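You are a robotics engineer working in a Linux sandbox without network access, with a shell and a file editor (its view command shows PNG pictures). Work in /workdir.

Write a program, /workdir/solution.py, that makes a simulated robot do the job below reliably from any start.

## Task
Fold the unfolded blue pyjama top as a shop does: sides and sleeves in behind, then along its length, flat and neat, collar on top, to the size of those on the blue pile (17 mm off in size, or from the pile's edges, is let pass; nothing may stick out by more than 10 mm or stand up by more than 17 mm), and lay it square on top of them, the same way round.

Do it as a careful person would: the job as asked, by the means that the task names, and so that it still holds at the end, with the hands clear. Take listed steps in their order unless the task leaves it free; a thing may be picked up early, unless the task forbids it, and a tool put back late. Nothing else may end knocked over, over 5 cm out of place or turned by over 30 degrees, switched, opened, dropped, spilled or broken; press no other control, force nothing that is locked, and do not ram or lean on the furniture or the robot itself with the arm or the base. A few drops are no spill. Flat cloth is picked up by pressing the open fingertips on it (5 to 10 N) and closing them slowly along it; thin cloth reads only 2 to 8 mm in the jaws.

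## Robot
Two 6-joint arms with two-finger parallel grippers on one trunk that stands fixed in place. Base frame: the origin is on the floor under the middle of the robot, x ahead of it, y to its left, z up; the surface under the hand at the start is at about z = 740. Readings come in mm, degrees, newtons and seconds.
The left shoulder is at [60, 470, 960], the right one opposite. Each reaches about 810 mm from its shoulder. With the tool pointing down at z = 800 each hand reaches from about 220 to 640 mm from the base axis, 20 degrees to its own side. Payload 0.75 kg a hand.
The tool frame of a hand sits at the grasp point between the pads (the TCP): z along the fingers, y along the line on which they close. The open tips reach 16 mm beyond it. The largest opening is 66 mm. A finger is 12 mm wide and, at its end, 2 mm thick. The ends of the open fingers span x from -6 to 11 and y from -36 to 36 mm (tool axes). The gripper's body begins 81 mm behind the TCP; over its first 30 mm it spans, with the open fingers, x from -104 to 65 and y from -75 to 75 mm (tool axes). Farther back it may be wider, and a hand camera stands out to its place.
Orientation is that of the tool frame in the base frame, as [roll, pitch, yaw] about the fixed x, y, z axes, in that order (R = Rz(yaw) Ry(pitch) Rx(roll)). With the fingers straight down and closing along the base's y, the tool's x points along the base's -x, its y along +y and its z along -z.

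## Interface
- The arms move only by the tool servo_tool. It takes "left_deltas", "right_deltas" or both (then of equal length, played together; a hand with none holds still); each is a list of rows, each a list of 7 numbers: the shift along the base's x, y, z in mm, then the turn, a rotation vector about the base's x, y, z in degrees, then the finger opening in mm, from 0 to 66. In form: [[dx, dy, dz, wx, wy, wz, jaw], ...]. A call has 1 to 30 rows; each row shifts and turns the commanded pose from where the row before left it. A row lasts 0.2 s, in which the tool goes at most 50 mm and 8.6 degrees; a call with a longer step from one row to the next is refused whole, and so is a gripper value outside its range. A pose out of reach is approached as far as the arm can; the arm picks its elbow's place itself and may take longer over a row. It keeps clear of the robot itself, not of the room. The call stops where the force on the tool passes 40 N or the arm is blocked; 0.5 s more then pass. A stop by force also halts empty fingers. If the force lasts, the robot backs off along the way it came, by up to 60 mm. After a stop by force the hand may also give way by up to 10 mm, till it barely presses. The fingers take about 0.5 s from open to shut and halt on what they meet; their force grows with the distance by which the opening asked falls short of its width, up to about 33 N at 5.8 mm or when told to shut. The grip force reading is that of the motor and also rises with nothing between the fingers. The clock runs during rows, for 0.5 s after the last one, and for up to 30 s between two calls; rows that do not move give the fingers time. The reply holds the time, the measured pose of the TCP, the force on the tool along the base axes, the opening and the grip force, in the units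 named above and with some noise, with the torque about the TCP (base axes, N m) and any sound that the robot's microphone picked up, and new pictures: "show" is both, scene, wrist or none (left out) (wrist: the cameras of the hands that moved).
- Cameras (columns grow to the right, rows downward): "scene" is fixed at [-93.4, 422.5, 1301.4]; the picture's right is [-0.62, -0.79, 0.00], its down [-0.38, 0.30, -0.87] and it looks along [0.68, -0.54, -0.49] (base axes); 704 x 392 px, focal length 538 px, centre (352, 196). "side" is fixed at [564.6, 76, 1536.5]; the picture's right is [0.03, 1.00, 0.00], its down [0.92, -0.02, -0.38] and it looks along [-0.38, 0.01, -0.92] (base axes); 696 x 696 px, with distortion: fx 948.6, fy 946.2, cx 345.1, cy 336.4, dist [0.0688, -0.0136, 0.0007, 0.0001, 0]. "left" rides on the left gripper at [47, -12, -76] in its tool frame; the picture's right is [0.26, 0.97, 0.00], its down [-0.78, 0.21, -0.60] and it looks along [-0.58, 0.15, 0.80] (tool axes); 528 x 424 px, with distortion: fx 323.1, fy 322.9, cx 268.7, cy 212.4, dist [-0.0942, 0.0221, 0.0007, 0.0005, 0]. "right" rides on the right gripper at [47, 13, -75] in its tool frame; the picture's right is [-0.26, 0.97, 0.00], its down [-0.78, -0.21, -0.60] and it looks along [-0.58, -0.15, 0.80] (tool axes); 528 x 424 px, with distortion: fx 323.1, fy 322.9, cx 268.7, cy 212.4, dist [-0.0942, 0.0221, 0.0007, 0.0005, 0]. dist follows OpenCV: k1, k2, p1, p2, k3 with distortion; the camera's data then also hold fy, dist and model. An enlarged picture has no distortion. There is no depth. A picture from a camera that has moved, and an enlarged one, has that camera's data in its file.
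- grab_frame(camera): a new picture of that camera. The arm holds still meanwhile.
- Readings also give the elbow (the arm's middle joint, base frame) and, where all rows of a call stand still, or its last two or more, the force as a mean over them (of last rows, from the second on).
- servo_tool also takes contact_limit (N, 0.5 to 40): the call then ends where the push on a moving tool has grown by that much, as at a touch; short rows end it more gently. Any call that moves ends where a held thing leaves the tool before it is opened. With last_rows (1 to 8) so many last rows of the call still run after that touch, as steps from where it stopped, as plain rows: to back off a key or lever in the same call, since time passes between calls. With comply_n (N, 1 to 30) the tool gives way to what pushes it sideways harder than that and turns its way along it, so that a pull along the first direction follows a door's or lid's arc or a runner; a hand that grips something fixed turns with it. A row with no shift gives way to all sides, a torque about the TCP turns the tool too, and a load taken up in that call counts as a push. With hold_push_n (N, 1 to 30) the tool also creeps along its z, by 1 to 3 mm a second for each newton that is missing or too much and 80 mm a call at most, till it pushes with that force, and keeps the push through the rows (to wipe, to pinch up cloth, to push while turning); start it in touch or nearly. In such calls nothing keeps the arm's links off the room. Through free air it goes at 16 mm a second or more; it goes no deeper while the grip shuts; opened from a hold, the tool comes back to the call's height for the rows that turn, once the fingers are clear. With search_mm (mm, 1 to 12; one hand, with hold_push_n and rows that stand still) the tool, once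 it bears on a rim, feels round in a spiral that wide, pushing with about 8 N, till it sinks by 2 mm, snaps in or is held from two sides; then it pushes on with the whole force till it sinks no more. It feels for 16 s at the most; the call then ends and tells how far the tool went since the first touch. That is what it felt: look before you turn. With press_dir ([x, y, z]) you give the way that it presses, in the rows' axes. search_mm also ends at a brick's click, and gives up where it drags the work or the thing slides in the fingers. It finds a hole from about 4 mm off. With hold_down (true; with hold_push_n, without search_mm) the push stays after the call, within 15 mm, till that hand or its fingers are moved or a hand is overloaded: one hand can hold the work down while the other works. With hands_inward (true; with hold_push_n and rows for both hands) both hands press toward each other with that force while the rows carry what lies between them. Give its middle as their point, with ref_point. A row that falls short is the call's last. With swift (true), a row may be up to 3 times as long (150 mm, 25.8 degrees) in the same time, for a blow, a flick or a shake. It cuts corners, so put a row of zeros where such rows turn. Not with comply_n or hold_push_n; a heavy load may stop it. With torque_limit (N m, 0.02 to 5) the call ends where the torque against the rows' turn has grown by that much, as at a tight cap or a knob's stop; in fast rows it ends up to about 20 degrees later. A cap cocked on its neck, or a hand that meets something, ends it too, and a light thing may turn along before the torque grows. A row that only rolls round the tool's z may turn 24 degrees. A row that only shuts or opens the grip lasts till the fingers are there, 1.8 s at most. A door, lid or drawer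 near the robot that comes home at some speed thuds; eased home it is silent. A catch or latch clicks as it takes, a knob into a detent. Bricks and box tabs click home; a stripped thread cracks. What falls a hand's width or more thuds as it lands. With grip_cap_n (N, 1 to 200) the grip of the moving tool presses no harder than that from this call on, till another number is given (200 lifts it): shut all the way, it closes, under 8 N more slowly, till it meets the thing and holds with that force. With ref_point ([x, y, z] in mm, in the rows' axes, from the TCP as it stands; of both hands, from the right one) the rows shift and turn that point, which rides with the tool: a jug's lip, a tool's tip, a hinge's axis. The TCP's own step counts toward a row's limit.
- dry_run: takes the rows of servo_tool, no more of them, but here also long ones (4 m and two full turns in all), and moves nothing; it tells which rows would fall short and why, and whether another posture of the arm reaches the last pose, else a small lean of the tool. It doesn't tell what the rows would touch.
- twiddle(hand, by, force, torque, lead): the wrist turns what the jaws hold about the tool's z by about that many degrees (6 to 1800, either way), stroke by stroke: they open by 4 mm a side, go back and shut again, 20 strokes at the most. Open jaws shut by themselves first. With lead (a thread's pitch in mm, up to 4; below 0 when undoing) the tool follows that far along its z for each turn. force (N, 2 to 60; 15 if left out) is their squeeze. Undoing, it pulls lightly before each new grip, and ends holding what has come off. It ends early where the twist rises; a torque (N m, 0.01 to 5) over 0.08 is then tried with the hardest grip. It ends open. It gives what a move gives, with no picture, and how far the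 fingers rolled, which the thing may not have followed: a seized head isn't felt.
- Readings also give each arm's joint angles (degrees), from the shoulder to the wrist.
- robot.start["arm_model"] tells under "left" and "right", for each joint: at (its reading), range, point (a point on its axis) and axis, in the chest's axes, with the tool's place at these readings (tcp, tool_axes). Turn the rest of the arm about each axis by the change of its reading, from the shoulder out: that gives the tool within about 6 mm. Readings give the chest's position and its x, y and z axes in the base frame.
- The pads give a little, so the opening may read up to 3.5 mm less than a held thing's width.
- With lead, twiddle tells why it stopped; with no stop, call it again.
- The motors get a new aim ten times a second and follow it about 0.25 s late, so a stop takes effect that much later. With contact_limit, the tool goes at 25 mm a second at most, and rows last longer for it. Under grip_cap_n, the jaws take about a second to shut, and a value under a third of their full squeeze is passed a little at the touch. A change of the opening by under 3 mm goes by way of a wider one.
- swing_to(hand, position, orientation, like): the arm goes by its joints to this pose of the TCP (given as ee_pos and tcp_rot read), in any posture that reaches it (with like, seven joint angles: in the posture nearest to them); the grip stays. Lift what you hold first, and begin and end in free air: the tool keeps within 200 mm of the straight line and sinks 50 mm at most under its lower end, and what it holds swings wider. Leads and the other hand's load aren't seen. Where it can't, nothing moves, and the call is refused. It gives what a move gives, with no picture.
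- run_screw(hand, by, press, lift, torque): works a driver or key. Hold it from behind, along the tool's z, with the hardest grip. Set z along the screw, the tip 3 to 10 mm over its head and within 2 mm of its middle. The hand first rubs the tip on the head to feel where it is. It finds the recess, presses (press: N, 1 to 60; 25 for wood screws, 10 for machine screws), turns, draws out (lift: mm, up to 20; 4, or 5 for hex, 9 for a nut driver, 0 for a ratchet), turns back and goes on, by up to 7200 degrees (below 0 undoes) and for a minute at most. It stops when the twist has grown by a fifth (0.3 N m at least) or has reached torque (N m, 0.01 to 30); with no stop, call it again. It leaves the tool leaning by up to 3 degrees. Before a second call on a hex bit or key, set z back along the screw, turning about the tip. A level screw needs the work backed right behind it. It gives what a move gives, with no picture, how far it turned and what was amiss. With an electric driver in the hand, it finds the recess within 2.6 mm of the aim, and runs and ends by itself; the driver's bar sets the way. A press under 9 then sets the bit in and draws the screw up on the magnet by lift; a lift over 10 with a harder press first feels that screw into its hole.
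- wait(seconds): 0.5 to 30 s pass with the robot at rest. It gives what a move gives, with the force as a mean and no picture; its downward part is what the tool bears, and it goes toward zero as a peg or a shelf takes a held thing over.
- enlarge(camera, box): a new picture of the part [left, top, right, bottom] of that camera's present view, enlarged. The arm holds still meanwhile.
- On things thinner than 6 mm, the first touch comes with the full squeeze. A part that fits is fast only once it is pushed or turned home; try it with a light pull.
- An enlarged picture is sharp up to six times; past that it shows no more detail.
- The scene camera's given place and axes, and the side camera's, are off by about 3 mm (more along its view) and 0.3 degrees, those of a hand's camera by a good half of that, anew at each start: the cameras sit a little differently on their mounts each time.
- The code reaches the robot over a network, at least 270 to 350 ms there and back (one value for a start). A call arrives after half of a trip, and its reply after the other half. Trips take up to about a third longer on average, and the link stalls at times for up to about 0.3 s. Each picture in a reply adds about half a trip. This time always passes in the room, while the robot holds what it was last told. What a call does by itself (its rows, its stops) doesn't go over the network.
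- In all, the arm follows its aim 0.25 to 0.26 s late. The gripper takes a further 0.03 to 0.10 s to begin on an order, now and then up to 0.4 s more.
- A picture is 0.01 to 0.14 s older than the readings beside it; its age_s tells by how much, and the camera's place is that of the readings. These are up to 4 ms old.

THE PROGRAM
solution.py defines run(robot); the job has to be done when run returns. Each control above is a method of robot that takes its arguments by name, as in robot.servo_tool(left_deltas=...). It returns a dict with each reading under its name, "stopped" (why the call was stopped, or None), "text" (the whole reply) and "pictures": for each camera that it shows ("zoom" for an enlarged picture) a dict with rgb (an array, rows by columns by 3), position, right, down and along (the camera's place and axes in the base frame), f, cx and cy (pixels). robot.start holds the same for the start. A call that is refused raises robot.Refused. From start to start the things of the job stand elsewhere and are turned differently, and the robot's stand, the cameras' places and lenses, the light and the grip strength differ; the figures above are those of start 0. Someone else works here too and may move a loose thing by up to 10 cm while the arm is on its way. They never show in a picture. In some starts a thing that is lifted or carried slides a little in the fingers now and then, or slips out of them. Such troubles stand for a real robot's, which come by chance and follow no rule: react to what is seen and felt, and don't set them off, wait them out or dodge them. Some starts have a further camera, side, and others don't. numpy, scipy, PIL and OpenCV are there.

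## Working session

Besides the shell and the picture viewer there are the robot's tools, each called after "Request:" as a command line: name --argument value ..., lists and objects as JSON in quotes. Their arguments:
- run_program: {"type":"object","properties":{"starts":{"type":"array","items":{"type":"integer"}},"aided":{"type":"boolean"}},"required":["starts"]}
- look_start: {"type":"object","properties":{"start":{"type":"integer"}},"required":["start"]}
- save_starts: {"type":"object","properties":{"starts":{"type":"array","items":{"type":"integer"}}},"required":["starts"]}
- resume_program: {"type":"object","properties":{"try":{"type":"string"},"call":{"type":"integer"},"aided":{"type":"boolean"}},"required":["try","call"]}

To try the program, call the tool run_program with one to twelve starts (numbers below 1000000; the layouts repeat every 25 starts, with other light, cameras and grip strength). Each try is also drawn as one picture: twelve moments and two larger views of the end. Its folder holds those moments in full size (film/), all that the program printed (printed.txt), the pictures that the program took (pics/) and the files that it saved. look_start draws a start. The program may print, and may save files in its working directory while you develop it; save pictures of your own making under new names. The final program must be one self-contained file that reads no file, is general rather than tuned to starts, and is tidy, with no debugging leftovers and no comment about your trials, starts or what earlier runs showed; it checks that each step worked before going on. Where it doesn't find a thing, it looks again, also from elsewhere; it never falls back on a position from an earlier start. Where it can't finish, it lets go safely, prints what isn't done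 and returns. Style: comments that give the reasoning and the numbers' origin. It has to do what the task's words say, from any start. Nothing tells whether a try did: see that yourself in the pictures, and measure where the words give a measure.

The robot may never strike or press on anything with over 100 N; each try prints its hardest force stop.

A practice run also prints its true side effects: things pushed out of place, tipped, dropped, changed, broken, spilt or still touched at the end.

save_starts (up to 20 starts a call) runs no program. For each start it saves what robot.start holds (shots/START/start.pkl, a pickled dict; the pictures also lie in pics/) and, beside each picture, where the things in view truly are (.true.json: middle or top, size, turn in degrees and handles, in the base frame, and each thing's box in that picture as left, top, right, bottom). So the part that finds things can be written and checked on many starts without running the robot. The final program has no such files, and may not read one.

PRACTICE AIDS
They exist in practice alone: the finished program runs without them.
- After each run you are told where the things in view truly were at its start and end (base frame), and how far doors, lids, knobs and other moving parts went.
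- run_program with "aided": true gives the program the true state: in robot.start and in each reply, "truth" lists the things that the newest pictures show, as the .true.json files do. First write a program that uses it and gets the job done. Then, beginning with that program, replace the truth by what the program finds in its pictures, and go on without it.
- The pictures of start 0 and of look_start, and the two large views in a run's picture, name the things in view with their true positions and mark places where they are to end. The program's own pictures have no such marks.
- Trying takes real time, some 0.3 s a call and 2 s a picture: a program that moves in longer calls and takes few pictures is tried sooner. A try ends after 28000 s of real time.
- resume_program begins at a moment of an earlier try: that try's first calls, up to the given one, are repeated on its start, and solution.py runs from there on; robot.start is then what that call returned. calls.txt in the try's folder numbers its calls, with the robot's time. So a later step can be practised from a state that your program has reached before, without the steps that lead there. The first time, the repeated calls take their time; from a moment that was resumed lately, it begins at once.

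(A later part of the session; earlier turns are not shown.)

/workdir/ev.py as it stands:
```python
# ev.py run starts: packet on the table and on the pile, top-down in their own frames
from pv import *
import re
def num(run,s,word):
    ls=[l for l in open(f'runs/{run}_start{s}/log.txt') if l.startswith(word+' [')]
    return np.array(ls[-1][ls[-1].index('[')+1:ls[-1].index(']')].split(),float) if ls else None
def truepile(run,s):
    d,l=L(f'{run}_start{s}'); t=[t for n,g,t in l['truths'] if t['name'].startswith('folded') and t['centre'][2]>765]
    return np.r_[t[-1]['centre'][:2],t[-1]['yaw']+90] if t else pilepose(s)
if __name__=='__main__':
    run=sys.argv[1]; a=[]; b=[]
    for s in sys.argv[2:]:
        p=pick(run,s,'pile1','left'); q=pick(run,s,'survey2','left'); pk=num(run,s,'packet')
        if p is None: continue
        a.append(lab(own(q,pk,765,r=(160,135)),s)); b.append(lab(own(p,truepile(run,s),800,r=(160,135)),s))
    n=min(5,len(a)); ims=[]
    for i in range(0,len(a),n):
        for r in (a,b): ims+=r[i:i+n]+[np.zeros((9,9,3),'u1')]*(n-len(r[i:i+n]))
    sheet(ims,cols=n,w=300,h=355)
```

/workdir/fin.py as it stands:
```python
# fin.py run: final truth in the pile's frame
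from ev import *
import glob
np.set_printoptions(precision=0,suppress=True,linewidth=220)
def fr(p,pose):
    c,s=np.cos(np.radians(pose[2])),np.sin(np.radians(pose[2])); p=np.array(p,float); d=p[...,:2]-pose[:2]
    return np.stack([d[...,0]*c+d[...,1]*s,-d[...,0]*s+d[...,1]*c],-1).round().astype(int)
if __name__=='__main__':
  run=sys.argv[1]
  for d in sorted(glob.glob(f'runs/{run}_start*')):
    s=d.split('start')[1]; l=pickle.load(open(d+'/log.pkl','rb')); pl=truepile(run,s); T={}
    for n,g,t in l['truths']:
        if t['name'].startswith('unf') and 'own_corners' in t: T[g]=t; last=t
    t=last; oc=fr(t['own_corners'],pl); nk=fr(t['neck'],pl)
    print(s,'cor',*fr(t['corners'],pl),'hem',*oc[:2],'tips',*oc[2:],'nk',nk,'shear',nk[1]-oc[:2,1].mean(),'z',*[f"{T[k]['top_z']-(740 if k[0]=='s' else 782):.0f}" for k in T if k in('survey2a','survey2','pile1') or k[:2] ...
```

Request:
run_program --starts '[775,776,777,778,779,780,783,785,788,790,794,799]' --aided true

```text
start 775: the program ran to its end; ended at 222 s after 98 calls; force stops 0; side effects: none; picture: runs/030_start775/film.png
truly, at the start (base frame, mm): unfolded blue pyjama top middle [436.0, 49.0, 742.0], its own corners (two of the hem, then the upper outer ends) [[648.0, 240.0, 742.0], [684.0, -91.0, 742.0], [349.0, -214.0, 743.0], [295.0, 288.0, 743.0]], the middle of its top edge [234.0, 27.0, 742.0], 100% lying open; folded blue pyjama top middle [361.0, 475.0, 771.0], turned -84.0 degrees; folded blue pyjama top middle [361.0, 482.0, 750.0], turned -87.0 degrees; parcel leaflet middle [642.0, 520.0, 873.0], turned 90.0 degrees
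truly, at the end (base frame, mm): unfolded blue pyjama top middle [346.0, 527.0, 793.0], its own corners (two of the hem, then the upper outer ends) [[416.0, 611.0, 786.0], [440.0, 470.0, 787.0], [380.0, 580.0, 799.0], [381.0, 481.0, 794.0]], the middle of its top edge [453.0, 538.0, 783.0], 27% lying open; folded blue pyjama top middle [353.0, 533.0, 771.0], turned -83.0 degrees; folded blue pyjama top middle [354.0, 528.0, 750.0], turned -84.0 degrees; parcel leaflet middle [642.0, 520.0, 873.0], turned 90.0 degrees
truly, parts that move: small brown box left top flap turns from 90 (shut) to 0 (open) degrees: 0 at the start, 0 to 0 on the way, 0 at the end; small brown box front top flap turns from 90 (shut) to 0 (open) degrees: 0 at the start, 0 to 0 on the way, 0 at the end; small brown box back top flap turns from 90 (shut) to 0 (open) degrees: 0 at the start, 0 to 0 on the way, 0 at the end; small brown box right top flap turns from 90 (shut) to 0 (open) degrees: -0 at the start, -0 to -0 on the way, -0 at the end; small brown box left wall turns from 90 (shut) to 0 (open) degrees: 2 at the start, 2 to 2 on the way, 2 at the end; small brown box back wall turns from 90 (shut) to 0 (open) degrees: 178 at the start, 178 to 178 on the way, 178 at the end; small brown box back bottom flap turns from 90 (shut) to 0 (open) degrees: 0 at the start, 0 to 0 on the way, 0 at the end
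The folded top lies on the pile: it measures 221 by 183 mm, its edges within 5 mm of the pile's.

start 776: the program ran to its end; ended at 110 s after 51 calls; force stops 0; side effects: none; picture: runs/030_start776/film.png
truly, at the start (base frame, mm): unfolded blue pyjama top middle [436.0, -69.0, 742.0], its own corners (two of the hem, then the upper outer ends) [[628.0, 142.0, 742.0], [697.0, -184.0, 742.0], [376.0, -339.0, 743.0], [273.0, 154.0, 742.0]], the middle of its top edge [238.0, -110.0, 742.0], 100% lying open; folded blue pyjama top middle [328.0, 397.0, 771.0], turned -67.0 degrees; folded blue pyjama top middle [325.0, 400.0, 750.0], turned -70.0 degrees
truly, at the end (base frame, mm): unfolded blue pyjama top middle [594.0, 11.0, 761.0], its own corners (two of the hem, then the upper outer ends) [[707.0, 72.0, 743.0], [726.0, 21.0, 742.0], [542.0, 53.0, 749.0], [550.0, -23.0, 756.0]], the middle of its top edge [451.0, 11.0, 742.0], 29% lying open
truly, parts that move: small brown box back top flap turns from 90 (shut) to 0 (open) degrees: 0 at the start, 0 to 0 on the way, 0 at the end; small brown box right top flap turns from 90 (shut) to 0 (open) degrees: -0 at the start, -0 to -0 on the way, -0 at the end; small brown box left top flap turns from 90 (shut) to 0 (open) degrees: 0 at the start, 0 to 0 on the way, 0 at the end; small brown box front top flap turns from 90 (shut) to 0 (open) degrees: 0 at the start, 0 to 0 on the way, 0 at the end; small brown box left wall turns from 90 (shut) to 0 (open) degrees: 2 at the start, 2 to 2 on the way, 2 at the end; small brown box back wall turns from 90 (shut) to 0 (open) degrees: 178 at the start, 178 to 178 on the way, 178 at the end; small brown box left bottom flap turns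 from 90 (shut) to 0 (open) degrees: 0 at the start, 0 to 0 on the way, 0 at the end; small brown box back bottom flap turns from 90 (shut) to 0 (open) degrees: 0 at the start, 0 to 0 on the way, 0 at the end
Not done: folding the sides in; folding along the length; laying the top square on the pile (row 1 steps farther than a row can; nothing moved).

start 777: the program ran to its end; ended at 235 s after 102 calls; force stops 0; side effects: none; picture: runs/030_start777/film.png
truly, at the start (base frame, mm): unfolded blue pyjama top middle [437.0, -27.0, 742.0], its own corners (two of the hem, then the upper outer ends) [[646.0, 167.0, 742.0], [687.0, -164.0, 742.0], [354.0, -291.0, 743.0], [292.0, 210.0, 743.0]], the middle of its top edge [236.0, -51.0, 742.0], 100% lying open; folded blue pyjama top middle [331.0, 406.0, 771.0], turned -115.0 degrees; folded blue pyjama top middle [330.0, 415.0, 750.0], turned -118.0 degrees; parcel leaflet middle [591.0, 470.0, 873.0], turned 90.0 degrees
truly, at the end (base frame, mm): unfolded blue pyjama top middle [321.0, 414.0, 793.0], its own corners (two of the hem, then the upper outer ends) [[429.0, 445.0, 787.0], [369.0, 312.0, 787.0], [380.0, 435.0, 796.0], [318.0, 350.0, 798.0]], the middle of its top edge [417.0, 365.0, 784.0], 27% lying open; folded blue pyjama top middle [332.0, 409.0, 771.0], turned -116.0 degrees; folded blue pyjama top middle [330.0, 417.0, 750.0], turned -118.0 degrees; parcel leaflet middle [591.0, 470.0, 873.0], turned 90.0 degrees
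truly, parts that move: small brown box back top flap turns from 90 (shut) to 0 (open) degrees: 0 at the start, 0 to 0 on the way, 0 at the end; small brown box right top flap turns from 90 (shut) to 0 (open) degrees: -0 at the start, -0 to -0 on the way, -0 at the end; small brown box front top flap turns from 90 (shut) to 0 (open) degrees: 0 at the start, 0 to 0 on the way, 0 at the end; small brown box left top flap turns from 90 (shut) to 0 (open) degrees: 0 at the start, 0 to 0 on the way, 0 at the end; small brown box left wall turns from 90 (shut) to 0 (open) degrees: 2 at the start, 2 to 2 on the way, 2 at the end; small brown box back wall turns from 90 (shut) to 0 (open) degrees: 178 at the start, 178 to 178 on the way, 178 at the end; small brown box back bottom flap turns from 90 (shut) to 0 (open) degrees: 0 at the start, 0 to 0 on the way, 0 at the end; small brown box left bottom flap turns from 90 (shut) to 0 (open) degrees: 0 at the start, 0 to 0 on the way, 0 at the end
The folded top lies on the pile: it measures 224 by 183 mm, its edges within 4 mm of the pile's.

start 778: the program ran to its end; ended at 231 s after 102 calls; force stops 0; side effects: none; picture: runs/030_start778/film.png
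truly, at the start (base frame, mm): unfolded blue pyjama top middle [467.0, -88.0, 742.0], its own corners (two of the hem, then the upper outer ends) [[709.0, 63.0, 742.0], [687.0, -269.0, 742.0], [336.0, -332.0, 743.0], [369.0, 171.0, 743.0]], the middle of its top edge [264.0, -75.0, 742.0], 100% lying open; folded blue pyjama top middle [356.0, 378.0, 771.0], turned -82.0 degrees; folded blue pyjama top middle [356.0, 386.0, 750.0], turned -84.0 degrees
truly, at the end (base frame, mm): unfolded blue pyjama top middle [340.0, 376.0, 795.0], its own corners (two of the hem, then the upper outer ends) [[402.0, 431.0, 788.0], [427.0, 310.0, 787.0], [375.0, 440.0, 800.0], [368.0, 312.0, 797.0]], the middle of its top edge [440.0, 384.0, 783.0], 24% lying open; folded blue pyjama top middle [356.0, 378.0, 771.0], turned -82.0 degrees; folded blue pyjama top middle [356.0, 386.0, 750.0], turned -84.0 degrees; parcel leaflet middle [641.0, 420.0, 873.0], turned 90.0 degrees
truly, parts that move: small brown box back top flap turns from 90 (shut) to 0 (open) degrees: 0 at the start, 0 to 0 on the way, 0 at the end; small brown box front top flap turns from 90 (shut) to 0 (open) degrees: 0 at the start, 0 to 0 on the way, 0 at the end; small brown box right top flap turns from 90 (shut) to 0 (open) degrees: -0 at the start, -0 to -0 on the way, -0 at the end; small brown box left top flap turns from 90 (shut) to 0 (open) degrees: 0 at the start, 0 to 0 on the way, 0 at the end; small brown box back wall turns from 90 (shut) to 0 (open) degrees: 178 at the start, 178 to 178 on the way, 178 at the end; small brown box left wall turns from 90 (shut) to 0 (open) degrees: 2 at the start, 2 to 2 on the way, 2 at the end; small brown box back bottom flap turns from 90 (shut) to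 0 (open) degrees: 0 at the start, 0 to 0 on the way, 0 at the end; small brown box left bottom flap turns from 90 (shut) to 0 (open) degrees: 0 at the start, 0 to 0 on the way, 0 at the end
The folded top lies on the pile: it measures 219 by 173 mm, its edges within 8 mm of the pile's.

start 779: the program ran to its end; ended at 105 s after 51 calls; force stops 0; side effects: none; picture: runs/030_start779/film.png
truly, at the start (base frame, mm): unfolded blue pyjama top middle [414.0, -56.0, 742.0], its own corners (two of the hem, then the upper outer ends) [[601.0, 160.0, 742.0], [678.0, -164.0, 742.0], [362.0, -327.0, 743.0], [244.0, 163.0, 742.0]], the middle of its top edge [217.0, -103.0, 742.0], 100% lying open; folded blue pyjama top middle [335.0, 398.0, 771.0], turned -77.0 degrees; folded blue pyjama top middle [334.0, 407.0, 750.0], turned -80.0 degrees
truly, at the end (base frame, mm): unfolded blue pyjama top middle [540.0, -15.0, 750.0], its own corners (two of the hem, then the upper outer ends) [[647.0, 80.0, 742.0], [734.0, -41.0, 749.0], [443.0, 33.0, 751.0], [469.0, -34.0, 759.0]], the middle of its top edge [354.0, 0.0, 742.0], 47% lying open; parcel leaflet middle [591.0, 470.0, 873.0], turned 90.0 degrees; small brown box back top flap middle [822.0, 142.0, 754.0], turned to 0.0 degrees (shut 90.0, open 0.0); folded blue pyjama top middle [335.0, 398.0, 771.0], turned -77.0 degrees
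truly, parts that move: small brown box back top flap turns from 90 (shut) to 0 (open) degrees: 0 at the start, 0 to 0 on the way, 0 at the end; small brown box front top flap turns from 90 (shut) to 0 (open) degrees: 0 at the start, 0 to 0 on the way, 0 at the end; small brown box left top flap turns from 90 (shut) to 0 (open) degrees: 0 at the start, 0 to 0 on the way, 0 at the end; small brown box right top flap turns from 90 (shut) to 0 (open) degrees: -0 at the start, -0 to -0 on the way, -0 at the end; small brown box left wall turns from 90 (shut) to 0 (open) degrees: 2 at the start, 2 to 2 on the way, 2 at the end; small brown box back wall turns from 90 (shut) to 0 (open) degrees: 178 at the start, 178 to 178 on the way, 178 at the end; small brown box back bottom flap turns from 90 (shut) to 0 (open) degrees: 0 at the start, 0 to 0 on the way, 0 at the end; small brown box left bottom flap turns from 90 (shut) to 0 (open) degrees: 0 at the start, 0 to 0 on the way, 0 at the end
Not done: folding the sides in; folding along the length; laying the top square on the pile (row 1 steps farther than a row can; nothing moved).

start 780: the program ran to its end; ended at 170 s after 76 calls; force stops 0; side effects: none; picture: runs/030_start780/film.png
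truly, at the start (base frame, mm): unfolded blue pyjama top middle [416.0, -10.0, 742.0], its own corners (two of the hem, then the upper outer ends) [[628.0, 181.0, 742.0], [664.0, -150.0, 742.0], [331.0, -272.0, 742.0], [275.0, 229.0, 743.0]], the middle of its top edge [214.0, -32.0, 742.0], 100% lying open; folded blue pyjama top middle [323.0, 401.0, 771.0], turned -70.0 degrees; folded blue pyjama top middle [321.0, 405.0, 750.0], turned -73.0 degrees; parcel leaflet middle [591.0, 470.0, 873.0], turned 90.0 degrees
truly, at the end (base frame, mm): unfolded blue pyjama top middle [311.0, 395.0, 794.0], its own corners (two of the hem, then the upper outer ends) [[375.0, 485.0, 787.0], [414.0, 343.0, 790.0], [337.0, 458.0, 798.0], [345.0, 360.0, 787.0]], the middle of its top edge [413.0, 430.0, 783.0], 27% lying open; folded blue pyjama top middle [323.0, 401.0, 771.0], turned -70.0 degrees; folded blue pyjama top middle [321.0, 405.0, 750.0], turned -73.0 degrees; parcel leaflet middle [591.0, 470.0, 873.0], turned 90.0 degrees
truly, parts that move: small brown box back top flap turns from 90 (shut) to 0 (open) degrees: 0 at the start, 0 to 0 on the way, 0 at the end; small brown box right top flap turns from 90 (shut) to 0 (open) degrees: -0 at the start, -0 to -0 on the way, -0 at the end; small brown box front top flap turns from 90 (shut) to 0 (open) degrees: 0 at the start, 0 to 0 on the way, 0 at the end; small brown box left top flap turns from 90 (shut) to 0 (open) degrees: 0 at the start, 0 to 0 on the way, 0 at the end; small brown box left wall turns from 90 (shut) to 0 (open) degrees: 2 at the start, 2 to 2 on the way, 2 at the end; small brown box back wall turns from 90 (shut) to 0 (open) degrees: 178 at the start, 178 to 178 on the way, 178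 at the end; small brown box back bottom flap turns from 90 (shut) to 0 (open) degrees: 0 at the start, 0 to 0 on the way, 0 at the end; small brown box left bottom flap turns from 90 (shut) to 0 (open) degrees: 0 at the start, 0 to 0 on the way, 0 at the end
The folded top lies on the pile: it measures 220 by 188 mm, its edges within 7 mm of the pile's.

start 783: the program ran to its end; ended at 172 s after 76 calls; force stops 0; side effects: none; picture: runs/030_start783/film.png
truly, at the start (base frame, mm): unfolded blue pyjama top middle [429.0, -53.0, 742.0], its own corners (two of the hem, then the upper outer ends) [[642.0, 136.0, 742.0], [676.0, -195.0, 742.0], [341.0, -315.0, 743.0], [289.0, 187.0, 743.0]], the middle of its top edge [227.0, -73.0, 742.0], 100% lying open; folded blue pyjama top middle [386.0, 369.0, 771.0], turned -97.0 degrees; folded blue pyjama top middle [385.0, 366.0, 750.0], turned -100.0 degrees
truly, at the end (base frame, mm): unfolded blue pyjama top middle [373.0, 373.0, 793.0], its own corners (two of the hem, then the upper outer ends) [[464.0, 432.0, 788.0], [442.0, 288.0, 787.0], [426.0, 416.0, 799.0], [394.0, 332.0, 786.0]], the middle of its top edge [482.0, 347.0, 783.0], 28% lying open; folded blue pyjama top middle [386.0, 369.0, 771.0], turned -97.0 degrees; folded blue pyjama top middle [385.0, 366.0, 750.0], turned -100.0 degrees; parcel leaflet middle [641.0, 420.0, 873.0], turned 90.0 degrees
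truly, parts that move: small brown box left top flap turns from 90 (shut) to 0 (open) degrees: 0 at the start, 0 to 0 on the way, 0 at the end; small brown box front top flap turns from 90 (shut) to 0 (open) degrees: 0 at the start, 0 to 0 on the way, 0 at the end; small brown box back top flap turns from 90 (shut) to 0 (open) degrees: 0 at the start, 0 to 0 on the way, 0 at the end; small brown box right top flap turns from 90 (shut) to 0 (open) degrees: -0 at the start, -0 to -0 on the way, -0 at the end; small brown box back wall turns from 90 (shut) to 0 (open) degrees: 178 at the start, 178 to 178 on the way, 178 at the end; small brown box left wall turns from 90 (shut) to 0 (open) degrees: 2 at the start, 2 to 2 on the way, 2 at the end; small brown box back bottom flap turns from 90 (shut) to 0 (open) degrees: 0 at the start, 0 to 0 on the way, 0 at the end
The folded top lies on the pile: it measures 226 by 187 mm, its edges within 4 mm of the pile's.

start 785: the program ran to its end; ended at 177 s after 76 calls; force stops 0; side effects: none; picture: runs/030_start785/film.png
truly, at the start (base frame, mm): unfolded blue pyjama top middle [407.0, -57.0, 742.0], its own corners (two of the hem, then the upper outer ends) [[639.0, 109.0, 742.0], [638.0, -224.0, 742.0], [291.0, -309.0, 743.0], [293.0, 195.0, 743.0]], the middle of its top edge [204.0, -57.0, 742.0], 100% lying open; folded blue pyjama top middle [343.0, 382.0, 771.0], turned -89.0 degrees; folded blue pyjama top middle [342.0, 385.0, 750.0], turned -92.0 degrees; parcel leaflet middle [591.0, 470.0, 873.0], turned 90.0 degrees
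truly, at the end (base frame, mm): unfolded blue pyjama top middle [331.0, 378.0, 794.0], its own corners (two of the hem, then the upper outer ends) [[408.0, 435.0, 784.0], [412.0, 309.0, 786.0], [374.0, 437.0, 802.0], [360.0, 311.0, 796.0]], the middle of its top edge [437.0, 375.0, 783.0], 26% lying open; folded blue pyjama top middle [343.0, 382.0, 771.0], turned -89.0 degrees; folded blue pyjama top middle [342.0, 385.0, 750.0], turned -92.0 degrees; parcel leaflet middle [591.0, 470.0, 873.0], turned 90.0 degrees
truly, parts that move: small brown box back top flap turns from 90 (shut) to 0 (open) degrees: 0 at the start, 0 to 0 on the way, 0 at the end; small brown box right top flap turns from 90 (shut) to 0 (open) degrees: -0 at the start, -0 to -0 on the way, -0 at the end; small brown box front top flap turns from 90 (shut) to 0 (open) degrees: 0 at the start, 0 to 0 on the way, 0 at the end; small brown box left top flap turns from 90 (shut) to 0 (open) degrees: 0 at the start, 0 to 0 on the way, 0 at the end; small brown box back wall turns from 90 (shut) to 0 (open) degrees: 178 at the start, 178 to 178 on the way, 178 at the end; small brown box left wall turns from 90 (shut) to 0 (open) degrees: 2 at the start, 2 to 2 on the way, 2 at the end; small brown box back bottom flap turns from 90 (shut) to 0 (open) degrees: 0 at the start, 0 to 0 on the way, 0 at the end; small brown box left bottom flap turns from 90 (shut) to 0 (open) degrees: 0 at the start, 0 to 0 on the way, 0 at the end
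The folded top lies on the pile: it measures 220 by 175 mm, its edges within 9 mm of the pile's.

start 788: the program ran to its end; ended at 175 s after 76 calls; force stops 0; side effects: none; picture: runs/030_start788/film.png
truly, at the start (base frame, mm): unfolded blue pyjama top middle [432.0, -38.0, 742.0], its own corners (two of the hem, then the upper outer ends) [[629.0, 168.0, 742.0], [690.0, -159.0, 742.0], [365.0, -307.0, 743.0], [273.0, 189.0, 743.0]], the middle of its top edge [233.0, -76.0, 742.0], 100% lying open; folded blue pyjama top middle [342.0, 403.0, 771.0], turned -95.0 degrees; folded blue pyjama top middle [340.0, 402.0, 750.0], turned -97.0 degrees
truly, at the end (base frame, mm): unfolded blue pyjama top middle [332.0, 403.0, 794.0], its own corners (two of the hem, then the upper outer ends) [[413.0, 457.0, 783.0], [403.0, 311.0, 787.0], [383.0, 450.0, 801.0], [356.0, 354.0, 790.0]], the middle of its top edge [439.0, 385.0, 783.0], 27% lying open; folded blue pyjama top middle [342.0, 403.0, 771.0], turned -95.0 degrees; folded blue pyjama top middle [340.0, 402.0, 750.0], turned -97.0 degrees; parcel leaflet middle [591.0, 470.0, 873.0], turned 90.0 degrees
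truly, parts that move: small brown box back top flap turns from 90 (shut) to 0 (open) degrees: 0 at the start, 0 to 0 on the way, 0 at the end; small brown box right top flap turns from 90 (shut) to 0 (open) degrees: -0 at the start, -0 to -0 on the way, -0 at the end; small brown box front top flap turns from 90 (shut) to 0 (open) degrees: 0 at the start, 0 to 0 on the way, 0 at the end; small brown box left top flap turns from 90 (shut) to 0 (open) degrees: 0 at the start, 0 to 0 on the way, 0 at the end; small brown box back wall turns from 90 (shut) to 0 (open) degrees: 178 at the start, 178 to 178 on the way, 178 at the end; small brown box left wall turns from 90 (shut) to 0 (open) degrees: 2 at the start, 2 to 2 on the way, 2 at the end; small brown box back bottom flap turns from 90 (shut) to 0 (open) degrees: 0 at the start, 0 to 0 on the way, 0 at the end
The folded top lies on the pile: it measures 221 by 185 mm, its edges within 3 mm of the pile's.

start 790: the program ran to its end; ended at 175 s after 76 calls; force stops 0; side effects: none; picture: runs/030_start790/film.png
truly, at the start (base frame, mm): unfolded blue pyjama top middle [429.0, -21.0, 742.0], its own corners (two of the hem, then the upper outer ends) [[633.0, 178.0, 742.0], [683.0, -151.0, 742.0], [353.0, -288.0, 743.0], [277.0, 211.0, 743.0]], the middle of its top edge [228.0, -52.0, 742.0], 100% lying open; folded blue pyjama top middle [330.0, 440.0, 771.0], turned -83.0 degrees; folded blue pyjama top middle [330.0, 447.0, 750.0], turned -85.0 degrees
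truly, at the end (base frame, mm): unfolded blue pyjama top middle [318.0, 438.0, 794.0], its own corners (two of the hem, then the upper outer ends) [[385.0, 506.0, 783.0], [404.0, 363.0, 787.0], [358.0, 488.0, 797.0], [329.0, 408.0, 786.0]], the middle of its top edge [425.0, 449.0, 783.0], 28% lying open; folded blue pyjama top middle [330.0, 440.0, 771.0], turned -83.0 degrees; folded blue pyjama top middle [330.0, 447.0, 750.0], turned -85.0 degrees; parcel leaflet middle [591.0, 470.0, 873.0], turned 90.0 degrees
truly, parts that move: small brown box back top flap turns from 90 (shut) to 0 (open) degrees: 0 at the start, 0 to 0 on the way, 0 at the end; small brown box right top flap turns from 90 (shut) to 0 (open) degrees: -0 at the start, -0 to -0 on the way, -0 at the end; small brown box front top flap turns from 90 (shut) to 0 (open) degrees: 0 at the start, 0 to 0 on the way, 0 at the end; small brown box left top flap turns from 90 (shut) to 0 (open) degrees: 0 at the start, 0 to 0 on the way, 0 at the end; small brown box left wall turns from 90 (shut) to 0 (open) degrees: 2 at the start, 2 to 2 on the way, 2 at the end; small brown box back wall turns from 90 (shut) to 0 (open) degrees: 178 at the start, 178 to 178 on the way, 178 at the end; small brown box back bottom flap turns from 90 (shut) to 0 (open) degrees: 0 at the start, 0 to 0 on the way, 0 at the end; small brown box left bottom flap turns from 90 (shut) to 0 (open) degrees: 0 at the start, 0 to 0 on the way, 0 at the end
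The folded top lies on the pile: it measures 218 by 200 mm, its edges within 13 mm of the pile's.

start 794: the program ran to its end; ended at 174 s after 76 calls; force stops 0; side effects: none; picture: runs/030_start794/film.png
truly, at the start (base frame, mm): unfolded blue pyjama top middle [441.0, -62.0, 742.0], its own corners (two of the hem, then the upper outer ends) [[645.0, 137.0, 742.0], [695.0, -192.0, 742.0], [365.0, -329.0, 743.0], [289.0, 170.0, 743.0]], the middle of its top edge [240.0, -93.0, 742.0], 100% lying open; folded blue pyjama top middle [394.0, 370.0, 771.0], turned -95.0 degrees; folded blue pyjama top middle [392.0, 369.0, 750.0], turned -98.0 degrees
truly, at the end (base frame, mm): unfolded blue pyjama top middle [383.0, 369.0, 794.0], its own corners (two of the hem, then the upper outer ends) [[468.0, 420.0, 787.0], [458.0, 281.0, 787.0], [431.0, 418.0, 803.0], [400.0, 316.0, 788.0]], the middle of its top edge [492.0, 370.0, 784.0], 28% lying open; folded blue pyjama top middle [394.0, 370.0, 771.0], turned -95.0 degrees; folded blue pyjama top middle [392.0, 369.0, 750.0], turned -98.0 degrees; parcel leaflet middle [641.0, 420.0, 873.0], turned 90.0 degrees
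truly, parts that move: small brown box left top flap turns from 90 (shut) to 0 (open) degrees: 0 at the start, 0 to 0 on the way, 0 at the end; small brown box front top flap turns from 90 (shut) to 0 (open) degrees: 0 at the start, 0 to 0 on the way, 0 at the end; small brown box back top flap turns from 90 (shut) to 0 (open) degrees: 0 at the start, 0 to 0 on the way, 0 at the end; small brown box right top flap turns from 90 (shut) to 0 (open) degrees: -0 at the start, -0 to -0 on the way, -0 at the end; small brown box back wall turns from 90 (shut) to 0 (open) degrees: 178 at the start, 178 to 178 on the way, 178 at the end; small brown box left wall turns from 90 (shut) to 0 (open) degrees: 2 at the start, 2 to 2 on the way, 2 at the end; small brown box back bottom flap turns from 90 (shut) to 0 (open) degrees: 0 at the start, 0 to 0 on the way, 0 at the end
The folded top lies on the pile: it measures 222 by 189 mm, its edges within 5 mm of the pile's.

start 799: the program ran to its end; ended at 186 s after 82 calls; force stops 0; side effects: none; picture: runs/030_start799/film.png
truly, at the start (base frame, mm): unfolded blue pyjama top middle [410.0, -38.0, 742.0], its own corners (two of the hem, then the upper outer ends) [[586.0, 187.0, 742.0], [679.0, -133.0, 742.0], [371.0, -312.0, 743.0], [229.0, 172.0, 743.0]], the middle of its top edge [215.0, -95.0, 742.0], 100% lying open; folded blue pyjama top middle [337.0, 388.0, 771.0], turned -93.0 degrees; folded blue pyjama top middle [335.0, 388.0, 750.0], turned -96.0 degrees
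truly, at the end (base frame, mm): unfolded blue pyjama top middle [326.0, 391.0, 794.0], its own corners (two of the hem, then the upper outer ends) [[412.0, 460.0, 787.0], [403.0, 312.0, 787.0], [358.0, 437.0, 799.0], [343.0, 332.0, 800.0]], the middle of its top edge [432.0, 388.0, 783.0], 26% lying open; folded blue pyjama top middle [337.0, 388.0, 771.0], turned -93.0 degrees; folded blue pyjama top middle [335.0, 388.0, 750.0], turned -96.0 degrees; parcel leaflet middle [591.0, 470.0, 873.0], turned 90.0 degrees
truly, parts that move: small brown box back top flap turns from 90 (shut) to 0 (open) degrees: 0 at the start, 0 to 0 on the way, 0 at the end; small brown box right top flap turns from 90 (shut) to 0 (open) degrees: -0 at the start, -0 to -0 on the way, -0 at the end; small brown box front top flap turns from 90 (shut) to 0 (open) degrees: 0 at the start, 0 to 0 on the way, 0 at the end; small brown box left top flap turns from 90 (shut) to 0 (open) degrees: 0 at the start, 0 to 0 on the way, 0 at the end; small brown box left wall turns from 90 (shut) to 0 (open) degrees: 2 at the start, 2 to 2 on the way, 2 at the end; small brown box back wall turns from 90 (shut) to 0 (open) degrees: 178 at the start, 178 to 178 on the way, 178 at the end; small brown box back bottom flap turns from 90 (shut) to 0 (open) degrees: 0 at the start, 0 to 0 on the way, 0 at the end
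The folded top lies on the pile: it measures 219 by 182 mm, its edges within 5 mm of the pile's.
```

```bash
cd /workdir && for s in 776 779; do echo == $s; awk '/INJECT drop/{f=1} f' runs/030_start$s/log.txt | cut -c1-150 | tail -n +9 | grep -v '^  File\|^    '| head -44; done
```

```text
== 776
#31 72.0s rt504 fold_side open | l [ 349.  -131.6  808.4] e=[  1.7 -11.   50.2] F=[ 0.7 -4.9 -1.4] gap=30.0
#32 75.5s rt507 fold_side open | l [329.4 218.3 902. ] e=[-0.6 -1.7  2. ] F=[ 0.  -0.7 -2.3] gap=65.9
#33 77.2s rt511 survey survey1 | l [ 331.8  191.6 1022.3] e=[1.8 1.6 2.3] F=[-0.8  0.8 -2.5] gap=65.9 | r [ 329.5 -191.3 1020.5] e=[-0.5 -1.3  0.5] F=
outermost [None, (-50.0, 162.0)]
#35 81.6s rt517 hover hover | l [657.1 105.2 830.2] e=[-1.   1.7 -0. ] F=[-4.9  4.2  1.2] gap=40.0
#36 83.1s rt520 hover hover | l [660.2 104.1 779.7] e=[ 2.1  0.7 -0.6] F=[-2.3  2.1  1.6] gap=40.0
#37 85.0s rt527 close_on down | l [660.2 102.7 751.7] e=[ 2.1 -0.8  5.5] F=[-4.5  4.1  5.4] gap=40.0
   truth [[705, 104, 748], [692, -143, 748], [358, 5, 751], [394, -60, 757]] neck [278.0, -56.0, 742.0] top 767.0 open 0.64
#38 87.9s rt552 close_on press | l [662.  100.  751.7] e=[ 3.9 -3.5  5.4] F=[-2.2  1.8  6.5] gap=40.0
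   truth [[707, 101, 748], [692, -143, 748], [358, 5, 751], [394, -60, 758]] neck [278.0, -56.0, 742.0] top 767.0 open 0.63
#39 89.6s rt573 close_on close | l [662.8  91.7 751.9] e=[ 0.7 -8.2  0.2] F=[-4.7  4.9  8.8] gap=10.0
   TEXT left hand out of reach, approached as far as the arm can: row 3 (row 3: joint 2 at its end (1 is at the shoulder); short by 2.0 mm and 0.0 deg
   truth [[705, 106, 752], [697, -138, 748], [360, 6, 751], [397, -60, 758]] neck [278.0, -56.0, 742.0] top 767.0 open 0.64
#40 93.0s rt617 fold_side over | l [644.   53.2 986.5] e=[-17.2  52.4 218.5] F=[-4.3  3.7 -1. ] gap=2.2
   TEXT left hand out of reach, approached as far as the arm can: row 12 (row 12: joint 2, 6 at its end (1 is at the shoulder); short by 10.0 mm and 2
   truth [[648, 56, 957], [727, -122, 756], [465, 43, 750], [483, -27, 760]] neck [375.0, -2.0, 742.0] top 986.0 open 0.4
#41 94.6s rt636 fold_side over | l [ 631.1   36.6 1055.2] e=[-17.1  44.3 296.9] F=[-0.8  1.9 -2.8] gap=2.2
   truth [[644, 58, 1040], [746, 66, 773], [536, 50, 761], [551, -27, 763]] neck [451.0, 11.0, 742.0] top 1054.0 open 0.25
#42 97.3s rt662 fold_side open | l [ 521.6  145.7 1233.3] e=[-126.7  165.4  475. ] F=[ 1.1  0.2 -1. ] gap=30.3
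   TEXT left hand out of reach, approached as far as the arm can: row 9 (row 9: joint 6 at its end (1 is at the shoulder); short by 24.0 mm and 9.0 de
   truth [[707, 72, 743], [726, 21, 742], [542, 53, 749], [550, -23, 756]] neck [451.0, 11.0, 742.0] top 831.0 open 0.29
#43 99.5s rt665 fold_side open | l [ 553.1   92.7 1264.4] e=[ 223.1 -127.3  364.4] F=[-3.7  4.2 -1.7] gap=65.9
   TEXT left hand out of reach, approached as far as the arm can: row 5 (row 5: joint 2, 3, 6 at its end (1 is at the shoulder); short by 20.0 mm and 
#44 100.6s rt668 survey survey1 | l [ 553.3   95.  1258.5] e=[223.3 -95.  238.5] F=[-4.1  3.8 -2.6] gap=65.9 | r [ 329.8 -189.9 1021.8] e=[-0.2  0.1  
   TEXT left hand out of reach, approached as far as the arm can: row 1 (row 1: joint 2, 3, 6 at its end (1 is at the shoulder); short by 10.0 mm and 
outermost [(-226.0, 166.0)]
#46 103.6s rt672 hover hover | l [ 552.    95.1 1258.3] e=[ 69.9 -10.6 428.1] F=[ 1.9 -1.7 -0.1] gap=40.0
   TEXT left hand out of reach, approached as far as the arm can: row 1 (row 1: joint 2, 3, 6 at its end (1 is at the shoulder); short by 13.0 mm and 
#47 104.8s rt674 hover hover | l [ 544.2  101.5 1271.8] e=[ 62.1  -4.2 491.5] F=[ 3.6 -4.1  2.5] gap=40.0
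   TEXT left hand out of reach, approached as far as the arm can: row 1 (row 1: joint 2, 3, 6 at its end (1 is at the shoulder); short by 11.0 mm and 
#48 106.0s rt675 close_on down | l [ 544.6  101.1 1270.7] e=[ 62.5  -4.6 524.5] F=[ 3.2 -4.2  2.9] gap=40.0
   TEXT left hand out of reach, approached as far as the arm can: row 1 (row 1: joint 2, 3, 6 at its end (1 is at the shoulder); short by 17.0 mm and 
Traceback (most recent call last):
Refused: row 1 steps farther than a row can; nothing moved

#49 108.3s rt678 clear_hands clear | l [ 548.7   95.8 1258.2] e=[  4.1  -5.3 -12.6] F=[ 1.6 -2.8  0.3] gap=40.0 | r [ 330.1 -190.1 1019.3] e=[0.3 0.2 
   TEXT left hand out of reach, approached as far as the arm can: row 1 (row 1: joint 2, 3, 6 at its end (1 is at the shoulder); short by 24.0 mm and 
#50 109.6s rt679 clear_hands clear | l [ 550.2   95.  1262.1] e=[ 5.6 -6.1 -8.7] F=[ 2.  -1.6  1.6] gap=40.0 | r [ 330.6 -190.6 1019.2] e=[ 0.8 -0.3 -
   TEXT left hand out of reach, approached as far as the arm can: row 1 (row 1: joint 2, 3, 6 at its end (1 is at the shoulder); short by 25.0 mm and 
== 779
#31 69.0s rt504 fold_side open | l [ 346.4 -110.7  756.7] e=[ 0.  -0.1  0.5] F=[-0.6  4.9  1.9] gap=30.0
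#32 72.1s rt515 fold_side open | l [330.4 218.2 901.3] e=[ 0.4 -1.8  1.3] F=[ 3.2 -2.9  0.3] gap=66.1
#33 73.8s rt519 survey survey1 | l [ 329.5  191.5 1020.3] e=[-0.5  1.5  0.3] F=[-0.1  0.3 -2.4] gap=66.1 | r [ 331.2 -191.3 1019.7] e=[ 1.2 -1.3 -0.3]
outermost [None, (-66.0, 162.0)]
#35 77.8s rt526 hover hover | l [642.8 112.6 830.2] e=[0.1 1.3 2. ] F=[-5.1  4.7  0.9] gap=39.9
#36 79.2s rt528 hover hover | l [644.7 113.4 777.4] e=[ 2.   2.  -0.8] F=[-4.4  4.6  2.1] gap=39.9
#37 81.0s rt536 close_on down | l [643.2 108.3 747.4] e=[ 0.5 -3.   3.3] F=[-5.9  4.3  4.4] gap=39.9
   truth [[713, 118, 745], [699, -128, 749], [357, 14, 752], [407, -40, 759]] neck [286.0, -45.0, 742.0] top 766.0 open 0.64
#38 83.9s rt565 close_on press | l [645.9 106.3 746.8] e=[ 3.2 -5.   2.6] F=[-2.5  2.2  7.3] gap=39.9
   truth [[716, 114, 745], [699, -128, 749], [358, 14, 752], [407, -40, 759]] neck [286.0, -45.0, 742.0] top 766.0 open 0.64
#39 85.5s rt587 close_on close | l [650.1  91.2 747.9] e=[  4.2 -15.2   1.2] F=[-5.2  6.   8. ] gap=2.3
   truth [[710, 121, 751], [707, -117, 748], [364, 18, 752], [413, -37, 759]] neck [290.0, -41.0, 742.0] top 766.0 open 0.62
#40 88.3s rt618 fold_side over | l [649.1  22.6 817.1] e=[ 4.  13.8 51.2] F=[ 1.5 -2.1 -0.6] gap=2.3
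   TEXT left hand out of reach, approached as far as the arm can: row 9 (row 9: joint 2 at its end (1 is at the shoulder); short by 4.0 mm and 4.0 deg
   truth [[659, 74, 800], [707, -118, 747], [379, 22, 752], [420, -39, 759]] neck [299.0, -27.0, 742.0] top 832.0 open 0.54
#41 89.7s rt633 fold_side over | l [635.   18.1 942.6] e=[  3.   17.8 186.4] F=[ 5.  -5.6 -2.4] gap=2.3
   truth [[635, 64, 915], [736, -55, 751], [443, 32, 751], [467, -34, 759]] neck [354.0, 1.0, 742.0] top 956.0 open 0.44
#42 92.7s rt654 fold_side open | l [ 512.6  143.  1151.9] e=[-119.5  154.7  395.8] F=[-3.1  5.6  0. ] gap=30.4
   TEXT left hand out of reach, approached as far as the arm can: row 10 (row 10: joint 6 at its end (1 is at the shoulder); short by 11.0 mm and 3.0 
   truth [[647, 80, 742], [734, -41, 749], [443, 33, 751], [469, -34, 759]] neck [354.0, 0.0, 742.0] top 783.0 open 0.47
#43 94.8s rt657 fold_side open | l [ 510.   139.4 1168.1] e=[180.  -80.6 268.1] F=[ 0.3 -1.2 -1.5] gap=66.1
   TEXT left hand out of reach, approached as far as the arm can: row 3 (row 3: joint 6 at its end (1 is at the shoulder); short by 33.0 mm and 6.0 de
#44 95.9s rt660 survey survey1 | l [ 508.9  140.9 1172.3] e=[178.9 -49.1 152.3] F=[ 4.2 -6.3 -1.2] gap=66.1 | r [ 329.2 -190.3 1022.9] e=[-0.8 -0.3  2
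   TEXT left hand out of reach, approached as far as the arm can: row 1 (row 1: joint 6 at its end (1 is at the shoulder); short by 12.0 mm and 7.0 de
outermost [(-268.0, 142.0)]
#46 98.5s rt663 hover hover | l [ 509.2  140.4 1171. ] e=[ 68.5  49.8 342.9] F=[ 5.1 -6.3 -1.6] gap=39.9
   TEXT left hand out of reach, approached as far as the arm can: row 1 (row 1: joint 6 at its end (1 is at the shoulder); short by 8.0 mm and 6.0 deg
#47 99.8s rt665 hover hover | l [ 508.8  137.2 1155.7] e=[ 68.   46.6 377.6] F=[ 3.1 -5.5 -1.6] gap=39.9
   TEXT left hand out of reach, approached as far as the arm can: row 2 (row 2: joint 6 at its end (1 is at the shoulder); short by 23.0 mm and 8.0 de
#48 101.6s rt667 close_on down | l [ 500.8  130.4 1067.2] e=[ 60.   39.7 323. ] F=[ 1.5 -3.7 -1.5] gap=39.9
Traceback (most recent call last):
Refused: row 1 steps farther than a row can; nothing moved

#49 103.6s rt669 clear_hands clear | l [ 543.8  167.3 1099.7] e=[43.  36.9 32.6] F=[-2.9  3.2  0.7] gap=39.9 | r [ 327.3 -189.8 1020.6] e=[-1.   0.4 -
#50 104.7s rt670 clear_hands clear | l [ 543.8  166.9 1100.6] e=[43.  36.6 33.4] F=[ 0.5 -0.2 -2.5] gap=39.9 | r [ 327.3 -189.8 1020.6] e=[-1.   0.4 -
```

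View /workdir/runs/030_start776/film.png

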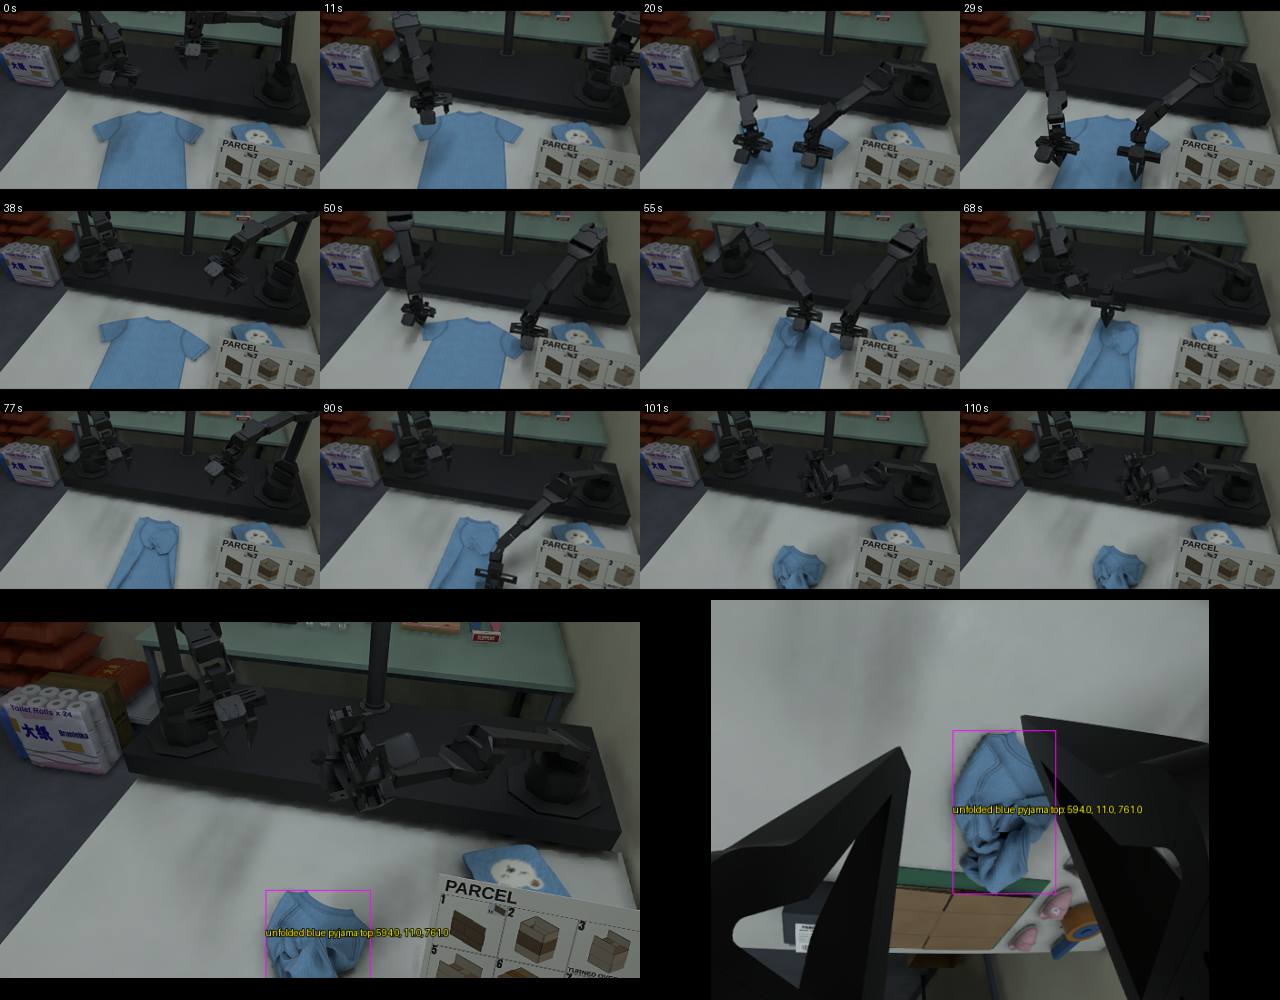

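```bash
cd /workdir && for s in 780 783 799; do grep -E 'fold_side (over|open) \| l' runs/030_start$s/log.txt | cut -c1-120; done; grep -c TEXT runs/030_start*/log.txt | tr '\n' ' '; echo; grep -c TEXT runs/02[689]_start*/log.txt | grep -v ':0'; python3 t_rot.py 030; python3 fin.py 030 | cut -c1-200
```

```text
#26 59.9s rt440 fold_side over | l [376.9 -53.5 803.4] e=[-2.5 -2.7  9. ] F=[-3.6  6.5  0.9] gap=2.5
#27 61.7s rt467 fold_side over | l [349.5 -77.2 755.2] e=[ 1.   0.8 -3.3] F=[-2.5  5.1  1.7] gap=2.5
#28 63.2s rt485 fold_side open | l [349.  -91.7 759.4] e=[ 0.5 -1.7  1. ] F=[-0.5  3.3  1.6] gap=30.5
#29 66.2s rt499 fold_side open | l [330.8 214.9 900.8] e=[ 0.8 -5.1  0.8] F=[ 2.6 -1.8 -0.8] gap=66.0
#26 59.5s rt431 fold_side over | l [376.2 -66.9 802. ] e=[-2.5  1.5  8.1] F=[-3.   7.4  1. ] gap=1.4
#27 61.3s rt453 fold_side over | l [349.4 -96.3 758.7] e=[ 1.8 -0.8  0.8] F=[ 0.4 -0.8  1.2] gap=1.4
#28 62.8s rt469 fold_side open | l [ 346.9 -105.1  752.5] e=[-0.8  2.4 -5.4] F=[-0.3 -0.2  1.1] gap=30.2
#29 65.8s rt484 fold_side open | l [330.7 219.6 899.6] e=[ 0.7 -0.4 -0.4] F=[ 2.5 -2.4 -0.7] gap=65.9
#26 61.1s rt427 fold_side over | l [374.6 -56.1 804.3] e=[-2.4  0.5  9.7] F=[-1.4  2.9 -0.5] gap=2.5
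#27 63.0s rt444 fold_side over | l [346.9 -83.9 759.3] e=[0.6 0.2 0.7] F=[-2.   6.2  1.5] gap=2.5
#28 64.4s rt459 fold_side open | l [346.6 -95.3 755.4] e=[ 0.1  0.8 -3.2] F=[0.2 0.1 0. ] gap=30.4
#29 67.4s rt474 fold_side open | l [332.3 217.9 900.5] e=[ 2.3 -2.1  0.5] F=[ 3.  -1.7  0. ] gap=65.5
runs/030_start775/log.txt:0 runs/030_start776/log.txt:10 runs/030_start777/log.txt:1 runs/030_start778/log.txt:2 runs/030_start779/log.txt:6 runs/030_start780/log.txt:1 runs/030_start783/log.txt:0 runs/030_start785/log.txt:0 runs/030_start788/log.txt:0 runs/030_start790/log.txt:1 runs/030_start794/log.txt:0 runs/030_start799/log.txt:0 
runs/029_start751/log.txt:1
runs/029_start754/log.txt:2
runs/029_start755/log.txt:1
runs/029_start757/log.txt:1
runs/029_start759/log.txt:1
775 pile   7.0 pk   5.6 229x176 gap  7.8 | hem0  -9.9 bring   15.9 end   2.7 | sides0 -11.5 end   0.9 | placed [ 1.9 -3.1  1.2] mid [   4 -300]
777 pile -26.0 pk  -1.5 222x185 gap  9.3 | hem0   1.5 bring   21.0 end   1.7 | sides0   1.3 end  -2.4 | placed [-3.5  1.  -2.6] mid [-15  -4]
778 pile   8.0 pk  -4.3 226x170 gap  6.6 | hem0   3.1 bring    8.7 end   3.7 | sides0  -0.3 end  -6.7 | placed [-6.8 -1.9 -4.2] mid [-11  -3]
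780 pile  20.0 pk   1.5 225x187 gap  5.2 | hem0  -1.5 bring    4.1 end  -4.6 | sides0   1.5 end  -1.5 | placed [-3.4 -1.  -1.2] mid [-15   1]
783 pile  -7.0 pk  -0.6 231x188 gap  9.0 | hem0  -0.2 bring   13.9 end  -1.7 | sides0   1.2 end  -2.4 | placed [-3.6 -0.3 -1.7] mid [-10  -6]
785 pile   1.0 pk  -4.8 230x180 gap  6.7 | hem0   3.6 bring   18.5 end   0.8 | sides0   0.5 end  -2.5 | placed [-3.  -4.5 -1.6] mid [-8 -4]
788 pile  -5.0 pk  -0.1 226x186 gap  6.3 | hem0  -0.3 bring   18.4 end   1.1 | sides0   1.3 end  -2.4 | placed [ 0.3 -1.1 -2.4] mid [-5 -4]
790 pile   7.0 pk   0.9 224x188 gap  6.5 | hem0  -3.1 bring    9.4 end   0.6 | sides0   0.6 end  -3.7 | placed [-1.8 -1.1 -4.3] mid [-11   1]
794 pile  -5.0 pk   3.1 227x178 gap  6.0 | hem0   0.8 bring   16.0 end   0.9 | sides0   1.0 end  -1.1 | placed [-1.  -3.8 -0.8] mid [-10  -1]
799 pile  -3.0 pk   4.3 219x183 gap  6.3 | hem0  -1.6 bring   12.8 end  -0.5 | sides0   1.2 end   0.7 | placed [-1.9  1.5  2.1] mid [-6 -1]
rot v u pileyaw pkyaw L W gap hem0 bring hemend s0 send px py
[ -1.55  -1.43  -2.28  -0.3    0.41 225.84 182.06   6.97  -0.75  13.88   0.46  -0.31  -2.11 349.6  407.3 ]
[ 1.95  1.85  2.27 11.6   3.24  3.44  5.61  1.25  3.63  4.96  2.21  3.77  2.04 22.38 46.54]
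[[ 1.    0.05  0.53  0.02  0.71 -0.06 -0.08 -0.06 -0.48  0.14 -0.21 -0.4   0.91  0.1   0.27]
 [ 0.05  1.   -0.2  -0.36  0.15 -0.72  0.53  0.29 -0.01 -0.11 -0.28  0.35  0.07 -0.37 -0.14]
 [ 0.53 -0.2   1.   -0.02  0.72  0.15  0.14 -0.06 -0.72  0.38  0.07 -0.54  0.74  0.03  0.64]]
v~W [-0.21  0.18] resid sd 1.57
v~W,gap [0.07 0.17 0.34] resid sd 1.51
v~W,gap,yaw [-0.19  0.16  0.15 -0.03] resid sd 1.49
u~yaw,L [-2.37 -0.01  0.1 ] resid sd 2.24
rot~yaw,gap,W [-1.89 -0.01 -0.14 -0.03] resid sd 1.94
775 cor [-98 -98] [  99 -104] [88 88] [-101   85] hem [72 70] [ 79 -73] tips [33 43] [ 21 -55] nk [100  -7] shear -5.5 z 41 42 37 37 37 37 33 32 32 32
776 cor [ 181 -533] [ 231 -449] [  31 -328] [ -82 -480] hem [ 222 -447] [ 219 -502] tips [  63 -400] [  40 -473] nk [ -38 -403] shear 71.5 z 49
777 cor [ 87 -97] [92 81] [-103   88] [-114  -87] hem [71 75] [ 76 -71] tips [32 44] [ 13 -59] nk [96 -2] shear -4.0 z 39 40 36 35 35 35 35 35 35 35
778 cor [-120  -68] [ 76 -91] [95 71] [-100   93] hem [53 46] [ 61 -77] tips [27 59] [  3 -67] nk [84 -6] shear 9.5 z 41 39 39 39 39 38 34 32 32 32
779 cor [-111 -471] [ 293 -534] [ 272 -361] [ -55 -337] hem [ 232 -380] [ 290 -518] tips [  23 -380] [  33 -451] nk [ -71 -392] shear 57.0 z 1
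780 cor [-109  -82] [ 89 -97] [86 90] [-100   90] hem [78 61] [ 66 -86] tips [33 49] [  7 -46] nk [94 -4] shear 8.5 z 44 46 46 45 45 45 43 32 32 32
783 cor [ 86 -94] [92 85] [-107   98] [-111  -85] hem [70 72] [ 65 -74] tips [34 52] [ 12 -36] nk [ 98 -10] shear -9.0 z 42 40 38 38 35 35 31 29 30 30
785 cor [ 86 -89] [93 78] [-102   88] [-115  -85] hem [66 52] [ 68 -74] tips [32 54] [ 16 -71] nk [94 -9] shear 2.0 z 44 42 42 42 42 32 31 31 31 31
788 cor [  90 -100] [95 89] [-103   93] [-107  -82] hem [66 60] [ 69 -86] tips [37 50] [ 18 -48] nk [98 -9] shear 4.0 z 47 41 41 41 41 41 37 32 32 32
790 cor [-113  -85] [ 89 -99] [90 88] [-91  98] hem [63 59] [ 64 -85] tips [34 44] [ -5 -32] nk [95 -3] shear 10.0 z 43 45 36 36 36 36 34 33 28 34
794 cor [ 95 -86] [96 84] [-105   88] [-113  -86] hem [69 56] [ 72 -83] tips [33 51] [ 11 -53] nk [98  9] shear 22.5 z 42 39 34 33 33 31 31 31 30 30
799 cor [-106  -81] [ 97 -85] [89 91] [-106   85] hem [71 76] [ 70 -72] tips [18 50] [  9 -56] nk [95  5] shear 3.0 z 40 43 42 42 42 41 36 34 30 30
```

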